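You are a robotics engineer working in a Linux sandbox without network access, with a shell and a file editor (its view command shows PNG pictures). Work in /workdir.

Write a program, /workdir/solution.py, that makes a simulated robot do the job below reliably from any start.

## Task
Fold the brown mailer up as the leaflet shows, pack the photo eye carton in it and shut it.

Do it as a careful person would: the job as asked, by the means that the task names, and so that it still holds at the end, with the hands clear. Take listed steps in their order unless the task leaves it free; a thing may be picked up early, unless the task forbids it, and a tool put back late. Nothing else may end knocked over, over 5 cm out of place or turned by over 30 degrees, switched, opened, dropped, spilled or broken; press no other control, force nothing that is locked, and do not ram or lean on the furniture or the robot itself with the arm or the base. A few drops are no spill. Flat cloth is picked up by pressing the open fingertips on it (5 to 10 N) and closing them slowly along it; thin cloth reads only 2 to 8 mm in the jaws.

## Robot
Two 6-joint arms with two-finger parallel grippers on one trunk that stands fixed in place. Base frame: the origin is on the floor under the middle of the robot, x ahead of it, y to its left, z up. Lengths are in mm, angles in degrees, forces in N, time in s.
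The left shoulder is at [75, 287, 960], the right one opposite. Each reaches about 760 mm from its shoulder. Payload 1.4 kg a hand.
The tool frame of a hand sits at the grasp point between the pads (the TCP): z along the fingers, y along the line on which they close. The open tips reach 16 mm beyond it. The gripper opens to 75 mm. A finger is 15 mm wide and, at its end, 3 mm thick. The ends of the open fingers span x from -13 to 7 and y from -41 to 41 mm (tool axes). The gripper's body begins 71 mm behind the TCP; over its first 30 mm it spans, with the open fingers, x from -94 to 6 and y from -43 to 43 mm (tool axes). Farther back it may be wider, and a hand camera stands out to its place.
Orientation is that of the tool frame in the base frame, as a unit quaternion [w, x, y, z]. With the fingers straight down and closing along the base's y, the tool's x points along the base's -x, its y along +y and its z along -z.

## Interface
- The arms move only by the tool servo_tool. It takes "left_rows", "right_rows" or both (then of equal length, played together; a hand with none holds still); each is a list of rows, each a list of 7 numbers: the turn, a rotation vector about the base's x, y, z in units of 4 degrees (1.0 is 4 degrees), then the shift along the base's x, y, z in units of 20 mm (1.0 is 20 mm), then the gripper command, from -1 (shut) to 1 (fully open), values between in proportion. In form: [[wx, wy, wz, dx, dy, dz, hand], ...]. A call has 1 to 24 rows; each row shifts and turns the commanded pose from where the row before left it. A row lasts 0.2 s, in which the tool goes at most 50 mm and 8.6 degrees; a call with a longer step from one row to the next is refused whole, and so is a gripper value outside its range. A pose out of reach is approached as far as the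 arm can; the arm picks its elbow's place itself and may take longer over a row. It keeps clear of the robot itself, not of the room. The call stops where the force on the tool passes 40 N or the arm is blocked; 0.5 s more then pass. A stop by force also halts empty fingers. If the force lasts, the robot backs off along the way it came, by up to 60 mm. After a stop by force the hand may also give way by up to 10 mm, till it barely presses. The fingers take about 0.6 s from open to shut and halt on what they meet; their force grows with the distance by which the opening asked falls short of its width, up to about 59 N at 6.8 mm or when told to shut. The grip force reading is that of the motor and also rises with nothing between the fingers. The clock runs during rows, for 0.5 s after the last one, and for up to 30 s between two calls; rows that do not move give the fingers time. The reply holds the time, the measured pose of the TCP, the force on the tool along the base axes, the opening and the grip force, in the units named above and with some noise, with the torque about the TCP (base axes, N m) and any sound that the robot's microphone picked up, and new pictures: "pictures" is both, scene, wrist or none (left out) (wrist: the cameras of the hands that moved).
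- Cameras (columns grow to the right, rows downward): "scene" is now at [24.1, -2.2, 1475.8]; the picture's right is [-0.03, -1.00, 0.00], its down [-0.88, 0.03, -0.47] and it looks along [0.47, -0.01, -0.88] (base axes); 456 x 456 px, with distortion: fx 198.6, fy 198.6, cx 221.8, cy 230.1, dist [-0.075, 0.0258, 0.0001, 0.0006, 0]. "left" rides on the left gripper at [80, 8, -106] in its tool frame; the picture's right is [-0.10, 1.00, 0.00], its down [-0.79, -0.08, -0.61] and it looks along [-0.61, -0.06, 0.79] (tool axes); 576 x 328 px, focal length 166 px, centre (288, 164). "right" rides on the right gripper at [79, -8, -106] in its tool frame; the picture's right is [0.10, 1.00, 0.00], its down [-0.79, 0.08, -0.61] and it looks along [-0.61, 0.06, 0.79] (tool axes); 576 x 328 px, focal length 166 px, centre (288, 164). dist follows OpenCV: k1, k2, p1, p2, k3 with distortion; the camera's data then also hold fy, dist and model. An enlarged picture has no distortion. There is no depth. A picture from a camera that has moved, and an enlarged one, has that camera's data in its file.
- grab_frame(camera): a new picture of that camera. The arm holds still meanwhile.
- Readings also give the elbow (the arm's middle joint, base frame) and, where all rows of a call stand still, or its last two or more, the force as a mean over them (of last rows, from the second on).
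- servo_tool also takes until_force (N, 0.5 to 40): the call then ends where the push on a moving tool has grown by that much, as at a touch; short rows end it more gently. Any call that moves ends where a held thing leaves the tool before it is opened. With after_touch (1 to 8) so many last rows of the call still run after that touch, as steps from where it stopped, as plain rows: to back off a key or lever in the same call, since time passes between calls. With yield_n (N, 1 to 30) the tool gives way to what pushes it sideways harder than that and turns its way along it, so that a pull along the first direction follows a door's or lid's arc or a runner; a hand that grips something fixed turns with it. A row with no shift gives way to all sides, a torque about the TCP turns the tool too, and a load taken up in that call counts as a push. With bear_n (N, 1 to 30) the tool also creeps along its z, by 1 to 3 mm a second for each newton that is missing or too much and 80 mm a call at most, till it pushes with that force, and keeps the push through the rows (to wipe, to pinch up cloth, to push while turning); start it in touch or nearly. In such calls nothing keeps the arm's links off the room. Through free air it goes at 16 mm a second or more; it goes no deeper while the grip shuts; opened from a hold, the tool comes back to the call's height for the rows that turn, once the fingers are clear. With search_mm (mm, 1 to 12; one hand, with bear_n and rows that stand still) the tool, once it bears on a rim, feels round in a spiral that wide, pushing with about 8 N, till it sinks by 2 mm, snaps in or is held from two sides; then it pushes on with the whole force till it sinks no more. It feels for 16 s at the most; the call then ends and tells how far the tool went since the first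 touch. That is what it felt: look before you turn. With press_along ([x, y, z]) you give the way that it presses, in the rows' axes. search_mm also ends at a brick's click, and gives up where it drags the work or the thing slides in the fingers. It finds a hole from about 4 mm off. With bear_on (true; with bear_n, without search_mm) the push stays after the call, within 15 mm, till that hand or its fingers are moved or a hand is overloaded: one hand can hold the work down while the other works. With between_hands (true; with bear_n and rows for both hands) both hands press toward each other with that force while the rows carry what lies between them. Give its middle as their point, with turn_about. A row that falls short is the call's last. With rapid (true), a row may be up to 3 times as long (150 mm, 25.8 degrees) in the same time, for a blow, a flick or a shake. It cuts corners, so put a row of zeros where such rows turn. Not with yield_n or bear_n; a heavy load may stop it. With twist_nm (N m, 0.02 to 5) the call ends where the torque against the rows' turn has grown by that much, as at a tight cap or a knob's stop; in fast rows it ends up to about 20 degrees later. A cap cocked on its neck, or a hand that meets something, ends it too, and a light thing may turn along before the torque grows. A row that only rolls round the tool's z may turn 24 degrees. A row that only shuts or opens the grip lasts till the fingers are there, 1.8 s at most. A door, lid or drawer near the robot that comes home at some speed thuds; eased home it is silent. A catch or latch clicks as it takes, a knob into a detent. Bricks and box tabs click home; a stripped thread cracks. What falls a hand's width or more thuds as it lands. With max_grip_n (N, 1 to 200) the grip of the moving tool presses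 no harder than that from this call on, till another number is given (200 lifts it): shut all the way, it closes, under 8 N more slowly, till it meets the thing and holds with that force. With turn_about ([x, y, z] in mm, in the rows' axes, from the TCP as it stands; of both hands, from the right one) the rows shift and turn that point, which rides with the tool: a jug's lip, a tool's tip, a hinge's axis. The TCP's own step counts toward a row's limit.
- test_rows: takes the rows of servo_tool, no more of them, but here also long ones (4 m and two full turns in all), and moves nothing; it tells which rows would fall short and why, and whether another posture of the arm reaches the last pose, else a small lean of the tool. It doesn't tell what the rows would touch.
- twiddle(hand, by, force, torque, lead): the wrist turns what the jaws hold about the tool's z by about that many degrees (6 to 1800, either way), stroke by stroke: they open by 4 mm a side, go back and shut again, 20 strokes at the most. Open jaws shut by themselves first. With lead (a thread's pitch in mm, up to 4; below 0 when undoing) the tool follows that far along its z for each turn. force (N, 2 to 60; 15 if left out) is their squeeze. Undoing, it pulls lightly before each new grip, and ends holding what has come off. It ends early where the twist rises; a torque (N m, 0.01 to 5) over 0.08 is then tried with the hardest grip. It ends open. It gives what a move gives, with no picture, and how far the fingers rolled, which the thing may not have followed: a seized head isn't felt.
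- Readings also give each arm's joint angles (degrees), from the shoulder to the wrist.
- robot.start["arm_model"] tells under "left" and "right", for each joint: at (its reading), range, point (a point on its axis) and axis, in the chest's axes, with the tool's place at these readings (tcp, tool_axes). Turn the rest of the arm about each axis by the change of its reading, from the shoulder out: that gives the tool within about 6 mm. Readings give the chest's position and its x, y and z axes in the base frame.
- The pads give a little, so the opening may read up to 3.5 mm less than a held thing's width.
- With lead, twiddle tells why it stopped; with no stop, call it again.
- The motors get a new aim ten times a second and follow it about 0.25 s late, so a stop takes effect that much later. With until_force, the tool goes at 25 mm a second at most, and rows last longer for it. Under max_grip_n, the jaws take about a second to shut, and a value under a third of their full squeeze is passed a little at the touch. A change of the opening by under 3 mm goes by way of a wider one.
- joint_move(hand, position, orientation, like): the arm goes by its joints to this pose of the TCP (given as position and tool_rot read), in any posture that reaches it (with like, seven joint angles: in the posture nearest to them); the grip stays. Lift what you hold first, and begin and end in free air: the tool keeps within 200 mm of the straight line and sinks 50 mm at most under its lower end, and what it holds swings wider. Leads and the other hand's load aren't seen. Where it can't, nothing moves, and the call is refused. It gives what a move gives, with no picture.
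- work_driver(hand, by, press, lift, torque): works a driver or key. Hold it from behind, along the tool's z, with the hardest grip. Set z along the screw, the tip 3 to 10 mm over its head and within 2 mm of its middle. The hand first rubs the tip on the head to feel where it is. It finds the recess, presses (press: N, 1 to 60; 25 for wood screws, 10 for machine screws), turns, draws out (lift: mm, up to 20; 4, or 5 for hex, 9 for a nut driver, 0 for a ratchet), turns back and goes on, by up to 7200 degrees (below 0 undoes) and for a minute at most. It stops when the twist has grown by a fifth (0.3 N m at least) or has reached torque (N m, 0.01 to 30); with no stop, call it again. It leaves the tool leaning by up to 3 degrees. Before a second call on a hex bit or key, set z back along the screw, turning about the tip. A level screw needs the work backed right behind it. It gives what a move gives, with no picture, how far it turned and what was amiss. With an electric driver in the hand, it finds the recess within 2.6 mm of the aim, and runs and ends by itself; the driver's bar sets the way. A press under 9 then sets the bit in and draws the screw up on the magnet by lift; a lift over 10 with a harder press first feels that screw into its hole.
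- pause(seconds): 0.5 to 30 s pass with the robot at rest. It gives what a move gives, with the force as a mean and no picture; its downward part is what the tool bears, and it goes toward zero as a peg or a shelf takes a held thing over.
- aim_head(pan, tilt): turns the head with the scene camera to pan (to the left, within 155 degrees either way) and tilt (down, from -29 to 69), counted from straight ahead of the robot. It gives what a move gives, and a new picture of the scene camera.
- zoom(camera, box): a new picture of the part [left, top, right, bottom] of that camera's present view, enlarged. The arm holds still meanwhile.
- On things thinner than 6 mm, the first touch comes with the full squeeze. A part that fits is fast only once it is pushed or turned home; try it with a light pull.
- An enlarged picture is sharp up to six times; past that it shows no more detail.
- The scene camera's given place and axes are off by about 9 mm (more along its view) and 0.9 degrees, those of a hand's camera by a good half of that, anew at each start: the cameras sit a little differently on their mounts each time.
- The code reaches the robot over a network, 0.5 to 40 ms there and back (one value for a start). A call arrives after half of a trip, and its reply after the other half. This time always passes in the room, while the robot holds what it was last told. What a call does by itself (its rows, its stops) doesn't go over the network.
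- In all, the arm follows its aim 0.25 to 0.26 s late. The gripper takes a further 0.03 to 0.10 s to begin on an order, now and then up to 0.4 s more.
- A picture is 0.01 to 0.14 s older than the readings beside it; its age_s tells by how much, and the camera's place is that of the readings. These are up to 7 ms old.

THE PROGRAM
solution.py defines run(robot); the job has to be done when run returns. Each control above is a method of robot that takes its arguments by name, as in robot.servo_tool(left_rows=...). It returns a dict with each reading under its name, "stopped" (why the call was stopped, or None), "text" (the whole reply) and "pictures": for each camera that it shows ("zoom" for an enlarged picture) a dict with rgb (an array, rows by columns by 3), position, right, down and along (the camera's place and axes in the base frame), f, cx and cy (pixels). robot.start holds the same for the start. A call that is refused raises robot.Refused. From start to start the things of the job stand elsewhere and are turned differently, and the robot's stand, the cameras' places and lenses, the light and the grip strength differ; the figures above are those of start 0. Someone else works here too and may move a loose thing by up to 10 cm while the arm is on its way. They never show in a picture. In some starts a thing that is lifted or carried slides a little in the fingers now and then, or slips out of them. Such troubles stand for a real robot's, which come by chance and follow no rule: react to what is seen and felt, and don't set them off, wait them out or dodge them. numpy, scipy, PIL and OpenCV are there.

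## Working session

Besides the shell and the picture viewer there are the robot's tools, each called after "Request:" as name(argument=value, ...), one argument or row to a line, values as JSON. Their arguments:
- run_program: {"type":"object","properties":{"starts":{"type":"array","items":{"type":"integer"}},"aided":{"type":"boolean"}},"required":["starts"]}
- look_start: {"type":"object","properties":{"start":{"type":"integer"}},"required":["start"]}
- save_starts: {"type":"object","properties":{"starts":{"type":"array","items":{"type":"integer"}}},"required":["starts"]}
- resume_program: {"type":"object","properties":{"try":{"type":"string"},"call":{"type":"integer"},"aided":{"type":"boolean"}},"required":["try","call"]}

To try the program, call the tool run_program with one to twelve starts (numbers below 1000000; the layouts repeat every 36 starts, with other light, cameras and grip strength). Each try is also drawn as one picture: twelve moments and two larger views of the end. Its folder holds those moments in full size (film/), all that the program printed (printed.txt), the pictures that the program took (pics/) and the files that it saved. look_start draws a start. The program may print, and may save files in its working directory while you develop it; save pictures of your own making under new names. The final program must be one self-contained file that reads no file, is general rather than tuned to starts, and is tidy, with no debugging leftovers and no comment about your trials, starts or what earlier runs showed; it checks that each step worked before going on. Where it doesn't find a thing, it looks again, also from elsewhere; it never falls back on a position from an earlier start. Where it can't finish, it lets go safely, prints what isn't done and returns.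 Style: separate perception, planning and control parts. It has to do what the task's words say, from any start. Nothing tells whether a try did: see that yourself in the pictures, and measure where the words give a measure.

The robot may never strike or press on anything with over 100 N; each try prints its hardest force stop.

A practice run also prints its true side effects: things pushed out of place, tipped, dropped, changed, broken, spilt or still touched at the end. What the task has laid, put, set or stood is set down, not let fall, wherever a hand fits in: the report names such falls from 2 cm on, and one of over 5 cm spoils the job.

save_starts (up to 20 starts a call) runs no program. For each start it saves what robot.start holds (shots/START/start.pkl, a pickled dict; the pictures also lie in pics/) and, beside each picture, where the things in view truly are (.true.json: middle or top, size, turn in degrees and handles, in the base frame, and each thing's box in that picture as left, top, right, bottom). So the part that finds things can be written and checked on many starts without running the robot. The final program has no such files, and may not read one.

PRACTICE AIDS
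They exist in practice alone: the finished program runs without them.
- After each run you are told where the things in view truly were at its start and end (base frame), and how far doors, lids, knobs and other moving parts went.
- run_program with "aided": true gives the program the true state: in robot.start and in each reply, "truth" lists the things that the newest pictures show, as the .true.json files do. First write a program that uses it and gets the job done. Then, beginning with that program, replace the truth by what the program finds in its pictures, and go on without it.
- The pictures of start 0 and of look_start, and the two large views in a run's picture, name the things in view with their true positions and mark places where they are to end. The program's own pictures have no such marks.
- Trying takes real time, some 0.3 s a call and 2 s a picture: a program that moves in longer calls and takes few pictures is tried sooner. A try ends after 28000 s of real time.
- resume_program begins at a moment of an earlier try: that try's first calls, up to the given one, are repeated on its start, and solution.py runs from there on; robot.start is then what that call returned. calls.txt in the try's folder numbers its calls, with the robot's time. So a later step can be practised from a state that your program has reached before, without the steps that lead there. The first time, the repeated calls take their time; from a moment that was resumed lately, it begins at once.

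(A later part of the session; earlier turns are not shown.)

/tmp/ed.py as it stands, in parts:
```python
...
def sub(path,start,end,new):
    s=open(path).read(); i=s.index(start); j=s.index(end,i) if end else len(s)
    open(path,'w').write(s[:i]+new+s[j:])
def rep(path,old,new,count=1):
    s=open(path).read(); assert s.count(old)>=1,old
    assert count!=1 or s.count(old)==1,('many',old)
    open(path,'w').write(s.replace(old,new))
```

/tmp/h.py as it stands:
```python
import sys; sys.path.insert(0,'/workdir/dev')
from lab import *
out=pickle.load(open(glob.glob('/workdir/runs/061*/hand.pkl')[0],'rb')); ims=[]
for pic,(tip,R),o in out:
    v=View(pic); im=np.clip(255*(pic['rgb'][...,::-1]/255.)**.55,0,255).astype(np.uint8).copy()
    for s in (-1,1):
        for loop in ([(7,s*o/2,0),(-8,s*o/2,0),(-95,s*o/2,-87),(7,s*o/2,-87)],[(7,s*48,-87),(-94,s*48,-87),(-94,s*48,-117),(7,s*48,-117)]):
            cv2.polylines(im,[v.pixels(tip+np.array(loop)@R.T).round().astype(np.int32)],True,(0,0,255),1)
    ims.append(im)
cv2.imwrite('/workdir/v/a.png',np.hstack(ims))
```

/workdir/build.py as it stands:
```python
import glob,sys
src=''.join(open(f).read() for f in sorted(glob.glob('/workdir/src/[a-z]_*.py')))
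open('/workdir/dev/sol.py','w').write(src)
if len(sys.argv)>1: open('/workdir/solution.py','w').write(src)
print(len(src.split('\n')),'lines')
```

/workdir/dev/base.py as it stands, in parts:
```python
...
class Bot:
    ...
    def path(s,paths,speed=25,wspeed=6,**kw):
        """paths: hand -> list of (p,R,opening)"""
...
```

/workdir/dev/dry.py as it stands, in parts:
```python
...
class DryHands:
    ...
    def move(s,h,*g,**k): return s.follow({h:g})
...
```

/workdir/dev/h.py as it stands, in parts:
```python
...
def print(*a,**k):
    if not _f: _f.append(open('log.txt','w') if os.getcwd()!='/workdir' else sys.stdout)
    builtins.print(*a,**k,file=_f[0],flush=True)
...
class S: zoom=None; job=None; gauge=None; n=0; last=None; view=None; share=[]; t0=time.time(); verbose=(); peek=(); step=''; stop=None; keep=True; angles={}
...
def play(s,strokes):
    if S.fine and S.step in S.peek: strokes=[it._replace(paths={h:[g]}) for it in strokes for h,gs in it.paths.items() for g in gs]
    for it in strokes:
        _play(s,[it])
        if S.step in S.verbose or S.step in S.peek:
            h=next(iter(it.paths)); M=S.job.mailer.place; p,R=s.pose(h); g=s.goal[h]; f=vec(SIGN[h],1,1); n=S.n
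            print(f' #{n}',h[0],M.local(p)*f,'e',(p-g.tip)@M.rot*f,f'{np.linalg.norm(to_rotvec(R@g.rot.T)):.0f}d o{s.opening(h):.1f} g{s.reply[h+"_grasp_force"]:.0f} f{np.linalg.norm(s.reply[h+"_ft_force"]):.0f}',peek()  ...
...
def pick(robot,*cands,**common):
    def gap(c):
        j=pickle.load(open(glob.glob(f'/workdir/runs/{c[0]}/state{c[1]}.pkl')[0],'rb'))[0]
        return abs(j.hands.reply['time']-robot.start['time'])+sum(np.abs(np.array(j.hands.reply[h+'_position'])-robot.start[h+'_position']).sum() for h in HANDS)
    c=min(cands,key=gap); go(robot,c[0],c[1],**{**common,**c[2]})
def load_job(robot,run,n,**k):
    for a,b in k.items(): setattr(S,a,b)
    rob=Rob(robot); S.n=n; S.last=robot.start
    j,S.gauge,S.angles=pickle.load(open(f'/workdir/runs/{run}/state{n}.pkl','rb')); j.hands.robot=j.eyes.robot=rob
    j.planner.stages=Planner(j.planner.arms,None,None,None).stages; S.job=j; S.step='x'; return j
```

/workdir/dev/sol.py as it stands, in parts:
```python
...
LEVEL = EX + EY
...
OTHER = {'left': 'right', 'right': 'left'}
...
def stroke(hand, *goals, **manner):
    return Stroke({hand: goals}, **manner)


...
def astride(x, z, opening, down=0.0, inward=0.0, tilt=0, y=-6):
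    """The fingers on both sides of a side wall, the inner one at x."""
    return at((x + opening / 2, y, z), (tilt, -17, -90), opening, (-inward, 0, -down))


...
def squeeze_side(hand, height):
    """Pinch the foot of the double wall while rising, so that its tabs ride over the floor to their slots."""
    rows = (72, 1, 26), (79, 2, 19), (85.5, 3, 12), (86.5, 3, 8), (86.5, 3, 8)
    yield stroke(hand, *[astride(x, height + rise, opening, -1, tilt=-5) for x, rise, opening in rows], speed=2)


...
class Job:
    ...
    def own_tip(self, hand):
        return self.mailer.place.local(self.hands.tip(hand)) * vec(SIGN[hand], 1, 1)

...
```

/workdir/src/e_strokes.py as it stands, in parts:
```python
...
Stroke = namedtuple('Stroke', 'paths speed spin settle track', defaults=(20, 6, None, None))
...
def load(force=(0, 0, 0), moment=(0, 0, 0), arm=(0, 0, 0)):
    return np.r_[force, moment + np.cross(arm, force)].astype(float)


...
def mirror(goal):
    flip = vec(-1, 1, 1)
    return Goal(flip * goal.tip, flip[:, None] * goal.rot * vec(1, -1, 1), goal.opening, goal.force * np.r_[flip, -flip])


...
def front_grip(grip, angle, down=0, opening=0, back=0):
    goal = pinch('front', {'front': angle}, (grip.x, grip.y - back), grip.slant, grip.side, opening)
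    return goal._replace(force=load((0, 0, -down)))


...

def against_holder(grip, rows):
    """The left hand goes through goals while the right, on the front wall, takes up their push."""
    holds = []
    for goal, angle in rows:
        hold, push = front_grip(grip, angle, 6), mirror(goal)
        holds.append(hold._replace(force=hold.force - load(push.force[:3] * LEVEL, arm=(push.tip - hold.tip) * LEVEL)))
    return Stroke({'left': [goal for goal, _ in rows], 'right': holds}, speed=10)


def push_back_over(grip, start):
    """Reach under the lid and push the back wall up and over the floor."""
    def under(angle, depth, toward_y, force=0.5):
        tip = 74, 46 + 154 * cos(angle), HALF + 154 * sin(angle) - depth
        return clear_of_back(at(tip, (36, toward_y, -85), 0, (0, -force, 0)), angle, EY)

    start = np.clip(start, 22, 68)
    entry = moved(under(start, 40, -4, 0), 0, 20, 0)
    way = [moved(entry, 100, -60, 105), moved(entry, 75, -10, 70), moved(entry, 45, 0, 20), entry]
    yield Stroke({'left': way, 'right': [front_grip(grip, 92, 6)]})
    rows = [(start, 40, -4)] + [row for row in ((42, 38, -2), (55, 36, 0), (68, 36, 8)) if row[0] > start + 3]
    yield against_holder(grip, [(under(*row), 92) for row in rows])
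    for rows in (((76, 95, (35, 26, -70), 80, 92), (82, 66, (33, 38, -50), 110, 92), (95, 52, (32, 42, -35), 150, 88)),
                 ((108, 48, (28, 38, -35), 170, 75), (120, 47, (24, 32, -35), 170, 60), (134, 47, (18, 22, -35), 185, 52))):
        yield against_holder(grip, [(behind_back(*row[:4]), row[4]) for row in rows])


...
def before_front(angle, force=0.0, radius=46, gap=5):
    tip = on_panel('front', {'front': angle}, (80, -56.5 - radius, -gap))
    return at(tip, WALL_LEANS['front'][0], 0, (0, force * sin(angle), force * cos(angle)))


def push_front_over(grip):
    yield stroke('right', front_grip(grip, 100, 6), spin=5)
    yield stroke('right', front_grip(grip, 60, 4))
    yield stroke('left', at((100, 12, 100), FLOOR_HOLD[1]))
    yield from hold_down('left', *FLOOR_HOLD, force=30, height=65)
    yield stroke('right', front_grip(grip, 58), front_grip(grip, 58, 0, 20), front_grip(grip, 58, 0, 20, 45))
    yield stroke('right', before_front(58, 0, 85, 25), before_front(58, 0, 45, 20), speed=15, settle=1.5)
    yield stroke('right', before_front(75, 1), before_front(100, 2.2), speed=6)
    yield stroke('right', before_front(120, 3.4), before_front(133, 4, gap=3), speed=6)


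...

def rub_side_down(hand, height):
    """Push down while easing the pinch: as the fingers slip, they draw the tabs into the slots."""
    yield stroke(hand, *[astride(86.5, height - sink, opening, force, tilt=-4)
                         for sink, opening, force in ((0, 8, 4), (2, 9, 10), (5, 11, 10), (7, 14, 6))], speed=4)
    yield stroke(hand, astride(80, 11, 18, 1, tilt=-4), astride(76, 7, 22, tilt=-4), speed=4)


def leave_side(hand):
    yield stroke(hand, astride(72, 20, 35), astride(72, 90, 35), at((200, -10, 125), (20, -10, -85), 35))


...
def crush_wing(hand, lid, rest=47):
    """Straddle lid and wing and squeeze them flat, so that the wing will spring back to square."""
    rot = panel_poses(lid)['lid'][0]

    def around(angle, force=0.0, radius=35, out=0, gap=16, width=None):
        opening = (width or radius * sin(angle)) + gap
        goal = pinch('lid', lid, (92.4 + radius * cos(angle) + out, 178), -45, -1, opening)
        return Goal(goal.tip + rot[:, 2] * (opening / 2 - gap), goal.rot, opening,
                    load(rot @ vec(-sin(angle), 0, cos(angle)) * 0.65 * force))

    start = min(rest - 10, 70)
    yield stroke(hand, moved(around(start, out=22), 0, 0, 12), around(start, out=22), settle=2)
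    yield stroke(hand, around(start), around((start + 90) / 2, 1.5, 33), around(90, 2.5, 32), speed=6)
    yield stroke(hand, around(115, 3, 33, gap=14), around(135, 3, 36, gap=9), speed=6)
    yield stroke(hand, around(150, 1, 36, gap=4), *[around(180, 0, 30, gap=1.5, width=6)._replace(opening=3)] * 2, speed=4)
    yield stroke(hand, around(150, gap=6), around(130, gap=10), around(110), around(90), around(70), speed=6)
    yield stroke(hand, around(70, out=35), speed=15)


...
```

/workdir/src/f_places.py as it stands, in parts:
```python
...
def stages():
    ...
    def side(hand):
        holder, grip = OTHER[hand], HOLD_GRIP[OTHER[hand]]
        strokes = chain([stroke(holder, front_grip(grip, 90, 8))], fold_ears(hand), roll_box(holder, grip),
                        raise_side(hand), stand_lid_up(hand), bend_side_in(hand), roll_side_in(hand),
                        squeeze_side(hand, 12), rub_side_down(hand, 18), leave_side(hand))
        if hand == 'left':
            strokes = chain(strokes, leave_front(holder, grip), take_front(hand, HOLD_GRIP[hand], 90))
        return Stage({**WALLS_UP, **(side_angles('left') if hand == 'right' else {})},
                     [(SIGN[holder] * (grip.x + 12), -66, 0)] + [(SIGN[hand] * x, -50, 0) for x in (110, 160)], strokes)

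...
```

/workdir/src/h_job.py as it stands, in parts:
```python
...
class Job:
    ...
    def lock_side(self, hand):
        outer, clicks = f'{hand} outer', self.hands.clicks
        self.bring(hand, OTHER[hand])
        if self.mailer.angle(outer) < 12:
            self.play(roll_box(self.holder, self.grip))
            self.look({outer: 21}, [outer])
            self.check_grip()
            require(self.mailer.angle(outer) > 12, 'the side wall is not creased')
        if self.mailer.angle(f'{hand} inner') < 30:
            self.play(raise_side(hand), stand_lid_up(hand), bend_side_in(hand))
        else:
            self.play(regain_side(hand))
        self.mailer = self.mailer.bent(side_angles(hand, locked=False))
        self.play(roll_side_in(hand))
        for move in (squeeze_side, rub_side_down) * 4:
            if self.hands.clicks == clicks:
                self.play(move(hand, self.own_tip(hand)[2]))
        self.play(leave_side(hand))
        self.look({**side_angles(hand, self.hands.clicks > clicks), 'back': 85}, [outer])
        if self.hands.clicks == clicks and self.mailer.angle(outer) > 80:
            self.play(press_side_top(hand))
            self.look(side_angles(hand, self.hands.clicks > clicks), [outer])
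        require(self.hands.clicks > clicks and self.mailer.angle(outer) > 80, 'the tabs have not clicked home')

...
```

Request:
resume_program(
  try="runs/124_start4",
  call=211,
  aided=true,
)

```text
start 4: the program ran to its end; ended at 402 s after 13 calls; force stops 0; side effects: mailer is still touched; mailer front is still touched; mailer left side is still touched; mailer left inner is still touched; mailer lid is still touched; picture: runs/125_start4/film.png
truly, at the start (base frame, mm): brown mailer middle [377.0, 166.0, 731.0], turned -13.0 degrees; photo eye carton middle [664.0, -98.0, 743.0], turned 39.0 degrees; brown mailer inside top [378.0, 170.0, 733.0], turned -13.0 degrees; brown mailer left back ear middle [283.0, 271.0, 731.0], turned to 0.0 degrees (shut 90.0, open 0.0); brown mailer back wall middle [395.0, 247.0, 731.0], turned to -0.0 degrees (shut 90.0, open 0.0); brown mailer left lid wing middle [315.0, 350.0, 731.0], turned to 0.0 degrees (shut 90.0, open 0.0); brown mailer lid middle [413.0, 326.0, 731.0], turned to -0.0 degrees (shut 90.0, open 0.0); brown mailer left outer wall middle [260.0, 192.0, 731.0], turned to -0.0 degrees (shut 90.0, open 0.0); brown mailer left wall top middle [231.0, 199.0, 731.0], turned to 0.0 degrees (shut 90.0, open 0.0); brown mailer left inner wall middle [202.0, 205.0, 731.0], turned to 0.0 degrees (shut 90.0, open 0.0); brown mailer tuck flap middle [430.0, 402.0, 731.0], turned to -0.0 degrees (shut 90.0, open 0.0); brown mailer left front ear middle [247.0, 111.0, 731.0], turned to -0.0 degrees (shut 90.0, open 0.0); brown mailer right back ear middle [507.0, 220.0, 731.0], turned to 0.0 degrees (shut 90.0, open 0.0); brown mailer front wall middle [359.0, 85.0, 731.0],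 turned to 0.0 degrees (shut 90.0, open 0.0); brown mailer right lid wing middle [512.0, 305.0, 731.0], turned to 0.0 degrees (shut 90.0, open 0.0); brown mailer right outer wall middle [494.0, 139.0, 731.0], turned to -0.0 degrees (shut 90.0, open 0.0)
truly, at the end (base frame, mm): brown mailer middle [457.0, 10.0, 731.0], turned -58.0 degrees; photo eye carton middle [664.0, -98.0, 743.0], turned 39.0 degrees; brown mailer inside top [460.0, 12.0, 733.0], turned -58.0 degrees; brown mailer left outer wall middle [408.0, 89.0, 758.0], turned to 90.5 degrees (shut 90.0, open 0.0); brown mailer left inner wall middle [411.0, 83.0, 759.0], turned to 99.8 degrees (shut 90.0, open 0.0); brown mailer left front ear middle [381.0, 68.0, 758.0], turned to 90.0 degrees (shut 90.0, open 0.0); brown mailer left wall top middle [410.0, 86.0, 785.0], turned to 80.6 degrees (shut 90.0, open 0.0); brown mailer right front ear middle [467.0, -119.0, 757.0], turned to -4.1 degrees (shut 90.0, open 0.0); brown mailer left back ear middle [438.0, 104.0, 758.0], turned to 90.0 degrees (shut 90.0, open 0.0); brown mailer front wall middle [408.0, -21.0, 758.0], turned to 86.8 degrees (shut 90.0, open 0.0); brown mailer right outer wall middle [520.0, -92.0, 732.0], turned to 0.9 degrees (shut 90.0, open 0.0); brown mailer right wall top middle [536.0, -118.0, 732.0], turned to 0.5 degrees (shut 90.0, open 0.0); brown mailer back wall middle [507.0, 41.0, 758.0], turned to 86.0 degrees (shut 90.0, open 0.0); brown mailer left lid wing middle [459.0, 130.0, 840.0], turned to 0.0 degrees (shut 90.0, open 0.0); brown mailer right inner wall middle [552.0, -142.0, 733.0], turned to 0.3 degrees (shut 90.0, open 0.0); brown mailer right back ear middle [571.0, -53.0, 756.0], turned to -13.0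 degrees (shut 90.0, open 0.0)
truly, parts that move: brown mailer left back ear turns from 90 (shut) to 0 (open) degrees: 0 at the start, 0 to 90.1 on the way, 90 at the end; brown mailer back wall turns from 90 (shut) to 0 (open) degrees: -0 at the start, -0 to 86.9 on the way, 86 at the end; brown mailer left lid wing turns from 90 (shut) to 0 (open) degrees: 0 at the start, 0 to 1.3 on the way, 0 at the end; brown mailer lid turns from 90 (shut) to 0 (open) degrees: -0 at the start, -0 to 0.9 on the way, 0.9 at the end; brown mailer left outer wall turns from 90 (shut) to 0 (open) degrees: -0 at the start, -0 to 90.5 on the way, 90.5 at the end; brown mailer left wall top turns from 90 (shut) to 0 (open) degrees: 0 at the start, 0 to 99.1 on the way, 80.6 at the end; brown mailer left inner wall turns from 90 (shut) to 0 (open) degrees: 0 at the start, 0 to 110.1 on the way, 99.8 at the end; brown mailer tuck flap turns from 90 (shut) to 0 (open) degrees: -0 at the start, -0 to 0.1 on the way, 0.1 at the end
```

```bash
cd /workdir; d=$(ls -dt runs/* | head -1); echo $d; cat $d/log.txt
```

```text
runs/125_start4
 #212 l [88.3 -9.2 27.3] e [-2.2 -3.2  1.8] 1d o9.5 g26 f2 Lo=90 Lt=70 Li=110 B=87 dM[2.9 0.6]-0
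 #214 l [102.4 -13.1  26.1] e [ 9.4 -7.1 -1.2] 2d o13.7 g3 f9 Lo=90 Lt=69 Li=109 B=87 dM[-6.7 -0.9]2
 #216 l [103.  -14.   20.7] e [10.  -8.  -4.6] 2d o13.7 g2 f6 Lo=90 Lt=69 Li=109 B=87 dM[-7.4 -0.5]2
 #218 l [103.2 -13.9  14.8] e [10.2 -7.9 -6.5] 3d o13.8 g4 f9 Lo=90 Lt=69 Li=109 B=86 dM[-7.4 -0.5]2
   #220 ! heard: click, click
 #220 l [104.4 -14.    6.3] e [ 11.4  -8.  -10. ] 3d o12.9 g3 f8 Lo=90 Lt=80 Li=100 B=86 dM[-9.1 -0.7]2
 #223 l [104.1 -14.1   4. ] e [11.1 -8.1 -7.3] 3d o13.1 g4 f10 Lo=90 Lt=81 Li=100 B=86 dM[-9.1 -0.7]2
```

```bash
cd /workdir; cat > solution.py <<'E'
import sys; sys.path.insert(0,'/workdir/dev')
from h import *
def rub(hand,height):
    yield stroke(hand,*[astride(86.5,height-sink,8,force,0,tilt=-4) for sink,force in ((0,5),(2,10),(5,14),(8,18),(12,18))],speed=4)
def run(robot):
    j=load_job(robot,'124_start4',211,only=('B','Lo','Lt','Li'),peek=('x',))
    h='left'
    j.play(squeeze_side(h,j.own_tip(h)[2])); S.fine=True
    r=j.hands.robot.servo_tool(left_rows=[[0,0,0,0,0,0,8/37.5-1]]*2,max_grip_n=8,pictures='none'); print(r['left_opening'],r['left_grasp_force'],r['right_grasp_force'])
    j.play(rub(h,j.own_tip(h)[2]))
E
```

```text
(no output)
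```

Request:
resume_program(
  try="runs/124_start4",
  call=211,
  aided=true,
)

```text
start 4: the program ran to its end; ended at 401 s after 13 calls; force stops 0; side effects: mailer front is still touched; mailer left side is still touched; mailer left inner is still touched; picture: runs/126_start4/film.png
truly, at the start (base frame, mm): brown mailer middle [377.0, 166.0, 731.0], turned -13.0 degrees; photo eye carton middle [664.0, -98.0, 743.0], turned 39.0 degrees; brown mailer inside top [378.0, 170.0, 733.0], turned -13.0 degrees; brown mailer left back ear middle [283.0, 271.0, 731.0], turned to 0.0 degrees (shut 90.0, open 0.0); brown mailer back wall middle [395.0, 247.0, 731.0], turned to -0.0 degrees (shut 90.0, open 0.0); brown mailer left lid wing middle [315.0, 350.0, 731.0], turned to 0.0 degrees (shut 90.0, open 0.0); brown mailer lid middle [413.0, 326.0, 731.0], turned to -0.0 degrees (shut 90.0, open 0.0); brown mailer left outer wall middle [260.0, 192.0, 731.0], turned to -0.0 degrees (shut 90.0, open 0.0); brown mailer left wall top middle [231.0, 199.0, 731.0], turned to 0.0 degrees (shut 90.0, open 0.0); brown mailer left inner wall middle [202.0, 205.0, 731.0], turned to 0.0 degrees (shut 90.0, open 0.0); brown mailer tuck flap middle [430.0, 402.0, 731.0], turned to -0.0 degrees (shut 90.0, open 0.0); brown mailer left front ear middle [247.0, 111.0, 731.0], turned to -0.0 degrees (shut 90.0, open 0.0); brown mailer right back ear middle [507.0, 220.0, 731.0], turned to 0.0 degrees (shut 90.0, open 0.0); brown mailer front wall middle [359.0, 85.0, 731.0], turned to 0.0 degrees (shut 90.0, open 0.0); brown mailer right lid wing middle [512.0, 305.0, 731.0], turned to 0.0 degrees (shut 90.0, open 0.0); brown mailer right outer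 wall middle [494.0, 139.0, 731.0], turned to -0.0 degrees (shut 90.0, open 0.0)
truly, at the end (base frame, mm): brown mailer middle [463.0, 0.0, 731.0], turned -60.0 degrees; photo eye carton middle [664.0, -98.0, 743.0], turned 39.0 degrees; brown mailer inside top [467.0, 2.0, 733.0], turned -60.0 degrees; brown mailer left inner wall middle [420.0, 75.0, 760.0], turned to 105.5 degrees (shut 90.0, open 0.0); brown mailer left outer wall middle [417.0, 81.0, 758.0], turned to 90.5 degrees (shut 90.0, open 0.0); brown mailer left wall top middle [419.0, 78.0, 785.0], turned to 74.7 degrees (shut 90.0, open 0.0); brown mailer left front ear middle [390.0, 62.0, 758.0], turned to 90.0 degrees (shut 90.0, open 0.0); brown mailer right front ear middle [469.0, -129.0, 757.0], turned to -4.1 degrees (shut 90.0, open 0.0); brown mailer left back ear middle [447.0, 95.0, 758.0], turned to 90.0 degrees (shut 90.0, open 0.0); brown mailer front wall middle [413.0, -29.0, 758.0], turned to 87.1 degrees (shut 90.0, open 0.0); brown mailer right outer wall middle [523.0, -104.0, 732.0], turned to 1.0 degrees (shut 90.0, open 0.0); brown mailer right wall top middle [538.0, -130.0, 733.0], turned to 0.5 degrees (shut 90.0, open 0.0); brown mailer left lid wing middle [468.0, 120.0, 840.0], turned to 0.8 degrees (shut 90.0, open 0.0); brown mailer back wall middle [514.0, 29.0, 758.0], turned to 86.6 degrees (shut 90.0, open 0.0); brown mailer right inner wall middle [553.0, -155.0, 733.0], turned to 0.3 degrees (shut 90.0, open 0.0); brown mailer right back ear middle [575.0, -67.0, 756.0], turned to -13.0 degrees (shut 90.0, open 0.0)
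truly, parts that move: brown mailer left back ear turns from 90 (shut) to 0 (open) degrees: 0 at the start, 0 to 90 on the way, 90 at the end; brown mailer back wall turns from 90 (shut) to 0 (open) degrees: -0 at the start, -0 to 86.7 on the way, 86.6 at the end; brown mailer left lid wing turns from 90 (shut) to 0 (open) degrees: 0 at the start, 0 to 0.8 on the way, 0.8 at the end; brown mailer lid turns from 90 (shut) to 0 (open) degrees: -0 at the start, -0 to -0 on the way, -0 at the end; brown mailer left outer wall turns from 90 (shut) to 0 (open) degrees: -0 at the start, -0 to 90.5 on the way, 90.5 at the end; brown mailer left wall top turns from 90 (shut) to 0 (open) degrees: 0 at the start, 0 to 98.9 on the way, 74.7 at the end; brown mailer left inner wall turns from 90 (shut) to 0 (open) degrees: 0 at the start, 0 to 110.2 on the way, 105.5 at the end; brown mailer tuck flap turns from 90 (shut) to 0 (open) degrees: -0 at the start, -0 to -0 on the way, -0 at the end
```

```bash
cd /workdir; d=$(ls -dt runs/* | head -1); echo $d; cat $d/log.txt
```

```text
runs/126_start4
 #212 l [88.6 -8.6 27.7] e [-1.9 -2.6  2.2] 1d o9.7 g18 f0 Lo=90 Lt=70 Li=110 B=87 dM[2.9 0.6]-0
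9.7 18.0 49.8
 #215 l [89.9 -8.9 24.9] e [-0.6 -2.9 -2.8] 0d o9.8 g18 f5 Lo=90 Lt=70 Li=110 B=87 dM[ 2.5 -0.1]0
 #217 l [89.7 -9.9 23. ] e [-0.8 -3.9 -2.7] 0d o9.8 g19 f7 Lo=90 Lt=70 Li=110 B=87 dM[ 2.5 -0.1]0
 #219 l [ 90.2 -10.8  21.4] e [-0.3 -4.8 -1.3] 1d o9.3 g19 f16 Lo=90 Lt=70 Li=110 B=87 dM[ 2.5 -0.1]0
 #221 l [ 90.3 -11.1  20.2] e [-0.2 -5.1  0.5] 1d o9.3 g19 f21 Lo=90 Lt=71 Li=109 B=87 dM[ 2.5 -0.1]0
 #223 l [ 90.7 -11.1  19.4] e [ 0.2 -5.1  3.7] 1d o9.7 g20 f23 Lo=90 Lt=75 Li=106 B=87 dM[ 2.5 -0.1]0
```

```bash
cd /workdir; cat > /tmp/e.py <<'E'
import sys; sys.path.insert(0,'/workdir/dev')
from ed import *
p='src/e_strokes.py'
sub(p,'def against_holder(','def push_back_over(','''def against_holder(grip, rows, hand='left', speed=10):
    """A hand goes through goals while the other, on the front wall, takes up their push."""
    holds = []
    for goal, angle in rows:
        hold, push = front_grip(grip, angle, 6), mirror(goal)
        holds.append(hold._replace(force=hold.force - load(push.force[:3] * LEVEL, arm=(push.tip - hold.tip) * LEVEL)))
    return Stroke({hand: [goal for goal, _ in rows], OTHER[hand]: holds}, speed=speed)


''')
sub(p,'def rub_side_down(','def leave_side(','''def rub_side_down(hand, grip, height):
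    """Slide down the double wall, first pinching it and then pressing it outward, to draw the tabs into the slots."""
    rows = (0, 8, 8, 2), (4, 8, 18, 4), (7, 8, 27, 6), (7, 8, 14, 6), (7, 12, 14, 6), (14, 12, 12, 6), (14, 12, 2, 0)
    goals = [astride(86.5, max(height - sink, 5), opening, down, -out, -5) for sink, opening, down, out in rows]
    yield against_holder(grip, [(goal, 87) for goal in goals], hand, speed=4)
    yield stroke(hand, astride(78, 12, 24, tilt=-4), astride(74, 17, 26, tilt=-4), speed=4)


''')
rep(p,"squeeze_side(hand, 12), rub_side_down(hand, 18)","x") if False else None
rep('src/f_places.py',"squeeze_side(hand, 12), rub_side_down(hand, 18)","squeeze_side(hand, 17), rub_side_down(hand, grip, 20)")
rep('src/h_job.py','''        for move in (squeeze_side, rub_side_down) * 4:
            if self.hands.clicks == clicks:
                self.play(move(hand, self.own_tip(hand)[2]))
''','''        for _ in range(4):
            if self.hands.clicks == clicks:
                self.play(squeeze_side(hand, self.own_tip(hand)[2]))
                self.play(rub_side_down(hand, self.grip, self.own_tip(hand)[2]))
''')
E
cat dev/ed.py; python3 /tmp/e.py; python3 build.py; cat > solution.py <<'E'
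import sys; sys.path.insert(0,'/workdir/dev')
from h import *
def run(robot):
    j=load_job(robot,'124_start4',211,only=('B','Lo','Lt','Li'),peek=('x',))
    h='left'
    j.play(squeeze_side(h,j.own_tip(h)[2]))
    for it in rub_side_down(h,j.grip,j.own_tip(h)[2]):
        for i in range(len(it.paths[h])): j.play([it._replace(paths={k:[v[i]] for k,v in it.paths.items()})])
E
```

```text
import re
def sub(path,start,end,new):
    s=open(path).read(); i=s.index(start); j=s.index(end,i) if end else len(s)
    open(path,'w').write(s[:i]+new+s[j:])
def rep(path,old,new,count=1):
    s=open(path).read(); assert s.count(old)>=1,old
    assert count!=1 or s.count(old)==1,('many',old)
    open(path,'w').write(s.replace(old,new))
2270 lines
```

Request:
resume_program(
  try="runs/124_start4",
  call=211,
  aided=true,
)

```text
start 4: the program ran to its end; ended at 406 s after 20 calls; force stops 0; side effects: mailer front is still touched; picture: runs/127_start4/film.png
truly, at the start (base frame, mm): brown mailer middle [377.0, 166.0, 731.0], turned -13.0 degrees; photo eye carton middle [664.0, -98.0, 743.0], turned 39.0 degrees; brown mailer inside top [378.0, 170.0, 733.0], turned -13.0 degrees; brown mailer left back ear middle [283.0, 271.0, 731.0], turned to 0.0 degrees (shut 90.0, open 0.0); brown mailer back wall middle [395.0, 247.0, 731.0], turned to -0.0 degrees (shut 90.0, open 0.0); brown mailer left lid wing middle [315.0, 350.0, 731.0], turned to 0.0 degrees (shut 90.0, open 0.0); brown mailer lid middle [413.0, 326.0, 731.0], turned to -0.0 degrees (shut 90.0, open 0.0); brown mailer left outer wall middle [260.0, 192.0, 731.0], turned to -0.0 degrees (shut 90.0, open 0.0); brown mailer left wall top middle [231.0, 199.0, 731.0], turned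 to 0.0 degrees (shut 90.0, open 0.0); brown mailer left inner wall middle [202.0, 205.0, 731.0], turned to 0.0 degrees (shut 90.0, open 0.0); brown mailer tuck flap middle [430.0, 402.0, 731.0], turned to -0.0 degrees (shut 90.0, open 0.0); brown mailer left front ear middle [247.0, 111.0, 731.0], turned to -0.0 degrees (shut 90.0, open 0.0); brown mailer right back ear middle [507.0, 220.0, 731.0], turned to 0.0 degrees (shut 90.0, open 0.0); brown mailer front wall middle [359.0, 85.0, 731.0], turned to 0.0 degrees (shut 90.0, open 0.0); brown mailer right lid wing middle [512.0, 305.0, 731.0], turned to 0.0 degrees (shut 90.0, open 0.0); brown mailer right outer wall middle [494.0, 139.0, 731.0], turned to -0.0 degrees (shut 90.0, open 0.0)
truly, at the end (base frame, mm): brown mailer middle [464.0, 0.0, 731.0], turned -60.0 degrees; photo eye carton middle [664.0, -98.0, 743.0], turned 39.0 degrees; brown mailer inside top [467.0, 2.0, 733.0], turned -60.0 degrees; brown mailer left outer wall middle [417.0, 81.0, 758.0], turned to 89.5 degrees (shut 90.0, open 0.0); brown mailer left inner wall middle [421.0, 75.0, 759.0], turned to 96.0 degrees (shut 90.0, open 0.0); brown mailer left front ear middle [390.0, 62.0, 758.0], turned to 89.5 degrees (shut 90.0, open 0.0); brown mailer left wall top middle [419.0, 79.0, 785.0], turned to 83.2 degrees (shut 90.0, open 0.0); brown mailer right front ear middle [468.0, -129.0, 757.0], turned to -4.1 degrees (shut 90.0, open 0.0); brown mailer left back ear middle [448.0, 95.0, 758.0], turned to 89.5 degrees (shut 90.0, open 0.0); brown mailer front wall middle [413.0, -28.0, 758.0], turned to 86.8 degrees (shut 90.0, open 0.0); brown mailer right outer wall middle [523.0, -104.0, 732.0], turned to 1.0 degrees (shut 90.0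, open 0.0); brown mailer right wall top middle [538.0, -130.0, 732.0], turned to 0.5 degrees (shut 90.0, open 0.0); brown mailer back wall middle [514.0, 29.0, 758.0], turned to 86.3 degrees (shut 90.0, open 0.0); brown mailer left lid wing middle [470.0, 120.0, 840.0], turned to 0.8 degrees (shut 90.0, open 0.0); brown mailer right inner wall middle [552.0, -155.0, 733.0], turned to 0.3 degrees (shut 90.0, open 0.0); brown mailer right back ear middle [575.0, -67.0, 756.0], turned to -13.0 degrees (shut 90.0, open 0.0)
truly, parts that move: brown mailer left back ear turns from 90 (shut) to 0 (open) degrees: 0 at the start, 0 to 90 on the way, 89.5 at the end; brown mailer back wall turns from 90 (shut) to 0 (open) degrees: -0 at the start, -0 to 86.7 on the way, 86.3 at the end; brown mailer left lid wing turns from 90 (shut) to 0 (open) degrees: 0 at the start, 0 to 0.8 on the way, 0.8 at the end; brown mailer lid turns from 90 (shut) to 0 (open) degrees: -0 at the start, -0 to -0 on the way, -0 at the end; brown mailer left outer wall turns from 90 (shut) to 0 (open) degrees: -0 at the start, -0 to 90.5 on the way, 89.5 at the end; brown mailer left wall top turns from 90 (shut) to 0 (open) degrees: 0 at the start, 0 to 98.9 on the way, 83.2 at the end; brown mailer left inner wall turns from 90 (shut) to 0 (open) degrees: 0 at the start, 0 to 110 on the way, 96 at the end; brown mailer tuck flap turns from 90 (shut) to 0 (open) degrees: -0 at the start, -0 to -0 on the way, -0 at the end
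```

```bash
cd /workdir; d=$(ls -dt runs/* | head -1); echo $d; cat $d/log.txt
```

```text
runs/127_start4
 #212 l [88.7 -8.5 27.5] e [-1.8 -2.5  2.1] 1d o9.7 g19 f1 Lo=90 Lt=70 Li=110 B=87 dM[2.9 0.6]-0
 #214 l [ 90.2 -10.3  26.3] e [-0.3 -4.3 -1.2] 1d o9.8 g19 f2 Lo=90 Lt=70 Li=110 B=87 dM[2.9 0.6]-0
 #216 l [ 91.7 -12.2  20.8] e [ 1.2 -6.2 -2.8] 1d o9.9 g21 f17 Lo=90 Lt=73 Li=108 B=87 dM[2.8 0.4]0
 #218 l [ 91.7 -11.9  20.6] e [ 1.2 -5.9  0. ] 1d o9.9 g20 f17 Lo=90 Lt=73 Li=107 B=87 dM[2.8 0.4]0
 #220 l [ 92.3 -10.8  21.1] e [ 1.8 -4.8  0.6] 1d o9.9 g21 f12 Lo=90 Lt=73 Li=107 B=87 dM[2.8 0.4]0
   #222 ! heard: click, click
 #222 l [ 93.6 -10.1  10.1] e [  1.1  -4.1 -10.4] 1d o12.7 g2 f9 Lo=90 Lt=83 Li=98 B=87 dM[2.7 0.2]0
 #224 l [ 93.3 -11.    6.2] e [ 0.8 -5.  -7.3] 1d o12.7 g3 f8 Lo=90 Lt=83 Li=97 B=87 dM[2.7 0.2]0
 #226 l [92.8 -7.8  5.7] e [ 0.3 -1.8 -7.8] 0d o12.3 g1 f2 Lo=90 Lt=83 Li=97 B=87 dM[2.7 0.2]0
 #228 l [93.8 -6.3  9. ] e [ 3.8 -0.3 -3. ] 1d o24.1 g0 f5 Lo=90 Lt=83 Li=96 B=86 dM[2.8 0.4]0
 #230 l [90.7 -6.8 11.7] e [ 3.7 -0.8 -5.3] 1d o26.1 g0 f2 Lo=90 Lt=83 Li=96 B=86 dM[2.8 0.4]0
```

```bash
cd /workdir; sed -i 's/astride(74, 17, 26, tilt=-4)/astride(74, 21, 26, tilt=-4)/' src/e_strokes.py; for s in 0 14 17; do sed -n '/fold_wing_l/,/fold_wing_r/p' runs/117_start$s/log.txt; done; sed -n '342,366p' runs/117_start0/calls.txt | tr '\n' ';'; echo; sed -n '343,390p' runs/122_start0/calls.txt | tr '\n' ';'; cat dev/sl.py
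```

```text
== #342 fold_wing_l t695
#343 look lean_on 0.97 err[-0.4  0.7]0.2 mv[ 0. -1.]-0 
#352 look lean_on 0.97 err[-0.3  0.7]0.2 mv[ 0. -1.]-0 
#353 look fold_wing 0.97 err[-0.3  0.7]0.2 mv[ 0. -1.]-0 Lw0/?
#374 look fold_wing 0.95 err[-0.2  0.9]-0.2 mv[ 0. -1.]0 Lw24/?
Trouble in the step "fold the left wing": the wing sticks out.
#378 look attempt 0.97 err[-0.4  0.3]-0.2 mv[ 0. -0.]0 
#379 look lean_on 0.97 err[-0.5  0.2]-0.2 mv[ 0. -0.]0 
#388 look lean_on 0.97 err[-0.2  0.8]-0.1 mv[ 0. -1.]0 
#389 look fold_wing 0.96 err[-0.2  0.9]-0.1 mv[ 0. -1.]0 Lw25/?
#407 look fold_wing 0.96 err[-0.4  0.5]0.0 mv[ 1. -0.]-0 Lw90/89
== #407 fold_wing_r t781
== #452 fold_wing_l t779
#453 look lean_on 0.92 err[-0.5  0.6]0.1 mv[ 1. -0.]-0 
#462 look lean_on 0.94 err[-1.1  0.6]-0.3 mv[ 1. -1.]0 
#463 look fold_wing 0.92 err[-1.1  0.8]-0.4 mv[ 1. -1.]0 Lw0/?
#486 look fold_wing 0.93 err[-0.9  0.3]-0.1 mv[ 1. -1.]1 Lw24/?
Trouble in the step "fold the left wing": the wing sticks out.
#490 look attempt 0.94 err[-0.6  0.5]-0.1 mv[ 1. -1.]0 
#491 look lean_on 0.94 err[-0.6  0.5]-0.2 mv[ 1. -1.]0 
#500 look lean_on 0.93 err[-0.8 -0.3]-0.3 mv[0. 1.]1 
#501 look fold_wing 0.93 err[-0.9 -0.1]-0.3 mv[1. 0.]0 Lw23/?
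#524 look fold_wing 0.94 err[-1.1  0.2]-0.4 mv[ 1. -1.]1 Lw91/89
== #524 fold_wing_r t870
== #390 fold_wing_l t634
#391 look lean_on 0.94 err[-0.8  0.7]-0.1 mv[ 1. -1.]0 
#400 look lean_on 0.95 err[-0.9  0.5]-0.3 mv[ 1. -1.]0 
#401 look fold_wing 0.95 err[-0.8  0.5]-0.2 mv[ 1. -1.]0 Lw-1/?
#420 look fold_wing 0.94 err[-1.2  1. ]-0.3 mv[ 13. -13.]7 Lw49/?
Trouble in the step "fold the left wing": the wing sticks out.
#424 look attempt 0.94 err[-1.2  0.9]-0.1 mv[ 1. -1.]0 
#425 look lean_on 0.94 err[-1.1  0.9]-0.1 mv[ 1. -1.]0 
#434 look lean_on 0.94 err[-1.1  1. ]-0.3 mv[ 1. -1.]0 
#435 look fold_wing 0.95 err[-1.1  1. ]-0.3 mv[ 1. -1.]0 Lw47/?
#445 look fold_wing 0.94 err[-1.   0.6]-0.2 mv[1. 1.]-1 Lw93/92
== #445 fold_wing_r t699
342 623.9 s zoom;343 623.9 s zoom;344 629.5 s servo_tool;345 630.4 s servo_tool;346 631.2 s servo_tool;347 631.9 s servo_tool;348 632.6 s servo_tool;349 633.3 s servo_tool;350 634.4 s servo_tool;351 636.2 s servo_tool;352 636.2 s zoom;353 636.5 s zoom;354 641.7 s servo_tool;355 642.4 s servo_tool;356 643.3 s servo_tool;357 644.0 s servo_tool;358 644.7 s servo_tool;359 646.0 s servo_tool;360 646.7 s servo_tool;361 652.0 s servo_tool;362 653.5 s servo_tool;363 655.9 s servo_tool;364 657.4 s servo_tool;365 660.6 s servo_tool;366 661.4 s servo_tool;
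343 624.0 s zoom;344 629.7 s servo_tool;345 630.6 s servo_tool;346 631.3 s servo_tool;347 632.1 s servo_tool;348 632.8 s servo_tool;349 633.5 s servo_tool;350 634.6 s servo_tool;351 634.6 s zoom;352 636.4 s servo_tool;353 636.4 s zoom;354 636.4 s zoom;355 636.7 s zoom;356 641.8 s servo_tool;357 642.5 s servo_tool;358 643.2 s servo_tool;359 643.9 s servo_tool;360 644.6 s servo_tool;361 645.8 s servo_tool;362 645.8 s zoom;363 647.0 s servo_tool;364 647.0 s zoom;365 652.5 s servo_tool;366 654.1 s servo_tool;367 654.1 s zoom;368 656.5 s servo_tool;369 656.5 s zoom;370 658.0 s servo_tool;371 658.0 s zoom;372 660.8 s servo_tool;373 661.5 s servo_tool;374 662.2 s servo_tool;375 663.1 s servo_tool;376 663.9 s servo_tool;377 666.9 s servo_tool;378 666.9 s zoom;379 668.4 s servo_tool;380 668.5 s zoom;381 670.0 s servo_tool;382 670.0 s zoom;383 672.8 s servo_tool;384 672.8 s zoom;385 673.9 s servo_tool;386 673.9 s zoom;387 677.3 s servo_tool;388 677.3 s zoom;"""show saved looks: sl.py run n n n"""
import sys; sys.path.insert(0,'/workdir/dev')
from lk import *
L=[d for d in loadlooks(sys.argv[1]) if str(d['n']) in sys.argv[2:]]
imgs=[]
for d in L:
    v=view_of(d); print(d['n'],d['who'],{AB[k]:round(x) for k,x in d['true'][1].items()})
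    imgs.append((v.rgb,draw(v,mk(d['est']))))
save([i[0] for i in imgs]+[i[1] for i in imgs],'/workdir/v/a.png',len(imgs))
```

```bash
cd /workdir; cat > /tmp/e.py <<'E'
import sys; sys.path.insert(0,'/workdir/dev')
from ed import *
p='src/e_strokes.py'
rep(p,'''    yield stroke('right', before_front(75, 1), before_front(100, 2.2), speed=6)
    yield stroke('right', before_front(120, 3.4), before_front(133, 4, gap=3), speed=6)
''','''    yield stroke('right', before_front(75, 1), before_front(100, 2), track=8)
    yield stroke('right', before_front(120, 3), before_front(133, 3.5, gap=3), track=6)
''')
rep(p,'''    def around(angle, force=0.0, radius=35, out=0, gap=16, width=None):''','''    def around(angle, force=0.0, radius=30, out=0, gap=16, width=None):''')
rep(p,'''    start = min(rest - 10, 70)
''','''    start = min(rest - 18, 60)
''')
rep(p,'''around((start + 90) / 2, 1.5, 33), around(90, 2.5, 32), speed=6)
    yield stroke(hand, around(115, 3, 33, gap=14), around(135, 3, 36, gap=9), speed=6)''','''around((start + 90) / 2, 1, 24), around(90, 2.5, 25), speed=6)
    yield stroke(hand, around(115, 3, 28, gap=14), around(135, 3, 33, gap=9), speed=6)''')
E
python3 /tmp/e.py; python3 build.py; cat > solution.py <<'E'
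import sys; sys.path.insert(0,'/workdir/dev')
from h import *
def run(robot):
    pick(robot,('117_start14',190,dict(peek=('raise_front',),only=('F','RF'),stop='tuck_ears_l')),
      ('117_start0',342,dict(peek=('fold_wing_l','fold_wing_r'),only=('Lw','Rw','lid','B'),stop='fold_flap')),tries=1)
E
```

```text
2270 lines
```

Request:
resume_program(
  try="runs/117_start14",
  call=190,
  aided=true,
)

```text
start 14: the program ran to its end; ended at 374 s after 53 calls; force stops 0; side effects: none; picture: runs/128_start14/film.png
truly, at the start (base frame, mm): brown mailer middle [382.0, 86.0, 731.0], turned -81.0 degrees; photo eye carton middle [549.0, -175.0, 743.0], turned 117.0 degrees; brown mailer inside top [386.0, 86.0, 733.0], turned -81.0 degrees; brown mailer left front ear middle [283.0, 185.0, 731.0], turned to -0.0 degrees (shut 90.0, open 0.0); brown mailer front wall middle [301.0, 72.0, 731.0], turned to 0.0 degrees (shut 90.0, open 0.0); brown mailer left outer wall middle [363.0, 204.0, 731.0], turned to -0.0 degrees (shut 90.0, open 0.0); brown mailer left wall top middle [358.0, 233.0, 731.0], turned to 0.0 degrees (shut 90.0, open 0.0); brown mailer left inner wall middle [353.0, 262.0, 731.0], turned to 0.0 degrees (shut 90.0, open 0.0); brown mailer left back ear middle [444.0, 212.0, 731.0], turned to 0.0 degrees (shut 90.0, open 0.0); brown mailer back wall middle [465.0, 99.0, 731.0], turned to -0.0 degrees (shut 90.0, open 0.0); brown mailer right front ear middle [321.0, -41.0, 731.0], turned to -0.0 degrees (shut 90.0, open 0.0); brown mailer right outer wall middle [402.0, -33.0, 731.0], turned to -0.0 degrees (shut 90.0, open 0.0); brown mailer left lid wing middle [529.0, 212.0, 731.0], turned to 0.0 degrees (shut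 90.0, open 0.0); brown mailer right wall top middle [407.0, -62.0, 731.0], turned to 0.0 degrees (shut 90.0, open 0.0); brown mailer right back ear middle [482.0, -14.0, 731.0], turned to 0.0 degrees (shut 90.0, open 0.0); brown mailer lid middle [545.0, 112.0, 731.0], turned to -0.0 degrees (shut 90.0, open 0.0)
truly, at the end (base frame, mm): brown mailer middle [374.0, 28.0, 731.0], turned -62.0 degrees; photo eye carton middle [556.0, -173.0, 743.0], turned 109.0 degrees; brown mailer inside top [377.0, 30.0, 733.0], turned -62.0 degrees; brown mailer left inner wall middle [289.0, 186.0, 732.0], turned to -0.0 degrees (shut 90.0, open 0.0); brown mailer left lid wing middle [381.0, 147.0, 840.0], turned to 1.2 degrees (shut 90.0, open 0.0); brown mailer left wall top middle [303.0, 160.0, 732.0], turned to 0.3 degrees (shut 90.0, open 0.0); brown mailer left back ear middle [378.0, 159.0, 756.0], turned to -17.0 degrees (shut 90.0, open 0.0); leaflet middle [595.0, 368.0, 863.0], turned -39.0 degrees; brown mailer left outer wall middle [317.0, 134.0, 732.0], turned to 0.0 degrees (shut 90.0, open 0.0); brown mailer right front ear middle [366.0, -103.0, 756.0], turned to -25.1 degrees (shut 90.0, open 0.0); brown mailer left front ear middle [260.0, 95.0, 756.0], turned to -25.1 degrees (shut 90.0, open 0.0); brown mailer right inner wall middle [458.0, -130.0, 732.0], turned to 0.0 degrees (shut 90.0, open 0.0)
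truly, parts that move: brown mailer left front ear turns from 90 (shut) to 0 (open) degrees: -0 at the start, -39.8 to -0 on the way, -25.1 at the end; brown mailer front wall turns from 90 (shut) to 0 (open) degrees: 0 at the start, 0 to 150.1 on the way, 85.7 at the end; brown mailer left outer wall turns from 90 (shut) to 0 (open) degrees: -0 at the start, -0 to 0.1 on the way, 0 at the end; brown mailer left wall top turns from 90 (shut) to 0 (open) degrees: 0 at the start, 0 to 0.3 on the way, 0.3 at the end; brown mailer left inner wall turns from 90 (shut) to 0 (open) degrees: 0 at the start, 0 to 0 on the way, -0 at the end; brown mailer left back ear turns from 90 (shut) to 0 (open) degrees: 0 at the start, -17.1 to 0 on the way, -17 at the end; brown mailer back wall turns from 90 (shut) to 0 (open) degrees: -0 at the start, -0 to 87.3 on the way, 86.4 at the end; brown mailer right front ear turns from 90 (shut) to 0 (open) degrees: -0 at the start, -39.8 to -0 on the way, -25.1 at the end
```

Request:
resume_program(
  try="runs/117_start0",
  call=342,
  aided=true,
)

```text
start 0: the program ran to its end; ended at 742 s after 100 calls; force stops 0; side effects: mailer left side is still touched; picture: runs/129_start0/film.png
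truly, at the start (base frame, mm): brown mailer middle [348.0, 27.0, 731.0], turned -37.0 degrees; photo eye carton middle [558.0, -109.0, 743.0], turned 79.0 degrees; brown mailer inside top [350.0, 30.0, 733.0], turned -37.0 degrees; brown mailer left outer wall middle [252.0, 98.0, 731.0], turned to -0.0 degrees (shut 90.0, open 0.0); brown mailer left wall top middle [228.0, 116.0, 731.0], turned to 0.0 degrees (shut 90.0, open 0.0); brown mailer left inner wall middle [204.0, 133.0, 731.0], turned to 0.0 degrees (shut 90.0, open 0.0); brown mailer left back ear middle [305.0, 161.0, 731.0], turned to 0.0 degrees (shut 90.0, open 0.0); brown mailer left front ear middle [207.0, 29.0, 731.0], turned to -0.0 degrees (shut 90.0, open 0.0); brown mailer back wall middle [398.0, 94.0, 731.0], turned to -0.0 degrees (shut 90.0, open 0.0); brown mailer front wall middle [299.0, -40.0, 731.0], turned to 0.0 degrees (shut 90.0, open 0.0); brown mailer left lid wing middle [365.0, 220.0, 731.0], turned to 0.0 degrees (shut 90.0, open 0.0); brown mailer lid middle [446.0, 159.0, 731.0], turned to -0.0 degrees (shut 90.0, open 0.0); brown mailer right outer wall middle [444.0, -45.0, 731.0], turned to -0.0 degrees (shut 90.0, open 0.0); brown mailer right back ear middle [489.0, 24.0, 731.0], turned to 0.0 degrees (shut 90.0, open 0.0); brown mailer right front ear middle [392.0, -107.0, 731.0], turned to -0.0 degrees (shut 90.0, open 0.0); brown mailer right wall top middle [468.0, -62.0, 731.0], turned to 0.0 degrees (shut 90.0, open 0.0)
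truly, at the end (base frame, mm): brown mailer middle [379.0, 49.0, 731.0], turned -91.0 degrees; photo eye carton middle [378.0, 31.0, 746.0], turned 88.0 degrees; brown mailer inside top [383.0, 49.0, 733.0], turned -91.0 degrees; brown mailer left wall top middle [382.0, 139.0, 785.0], turned to 81.4 degrees (shut 90.0, open 0.0); brown mailer left outer wall middle [382.0, 143.0, 758.0], turned to 90.1 degrees (shut 90.0, open 0.0); brown mailer left inner wall middle [382.0, 135.0, 759.0], turned to 97.8 degrees (shut 90.0, open 0.0); brown mailer left back ear middle [416.0, 139.0, 759.0], turned to 89.6 degrees (shut 90.0, open 0.0); brown mailer left front ear middle [349.0, 140.0, 757.0], turned to 89.6 degrees (shut 90.0, open 0.0); brown mailer left lid wing middle [431.0, 128.0, 842.0], turned to 95.3 degrees (shut 90.0, open 0.0); brown mailer back wall middle [439.0, 48.0, 758.0], turned to 84.2 degrees (shut 90.0, open 0.0); brown mailer lid middle [448.0, 48.0, 839.0], turned to -0.8 degrees (shut 90.0, open 0.0); brown mailer front wall middle [322.0, 51.0, 758.0], turned to 88.2 degrees (shut 90.0, open 0.0); brown mailer tuck flap middle [456.0, 47.0, 916.0], turned to 0.5 degrees (shut 90.0, open 0.0); brown mailer right lid wing middle [427.0, -30.0, 842.0], turned to 101.2 degrees (shut 90.0, open 0.0); brown mailer right inner wall middle [377.0, -37.0, 759.0], turned to 89.8 degrees (shut 90.0, open 0.0); brown mailer right wall top middle [377.0, -41.0, 785.0], turned to 89.5 degrees (shut 90.0, open 0.0)
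truly, parts that move: brown mailer left outer wall turns from 90 (shut) to 0 (open) degrees: -0 at the start, -0 to 90.5 on the way, 90.1 at the end; brown mailer left wall top turns from 90 (shut) to 0 (open) degrees: 0 at the start, 0 to 81.4 on the way, 81.4 at the end; brown mailer left inner wall turns from 90 (shut) to 0 (open) degrees: 0 at the start, 0 to 97.9 on the way, 97.8 at the end; brown mailer left back ear turns from 90 (shut) to 0 (open) degrees: 0 at the start, 0 to 90 on the way, 89.6 at the end; brown mailer left front ear turns from 90 (shut) to 0 (open) degrees: -0 at the start, -0 to 90 on the way, 89.6 at the end; brown mailer back wall turns from 90 (shut) to 0 (open) degrees: -0 at the start, -0 to 85 on the way, 84.2 at the end; brown mailer front wall turns from 90 (shut) to 0 (open) degrees: 0 at the start, 0 to 88.4 on the way, 88.2 at the end; brown mailer left lid wing turns from 90 (shut) to 0 (open) degrees: 0 at the start, 0 to 172 on the way, 95.3 at the end
```

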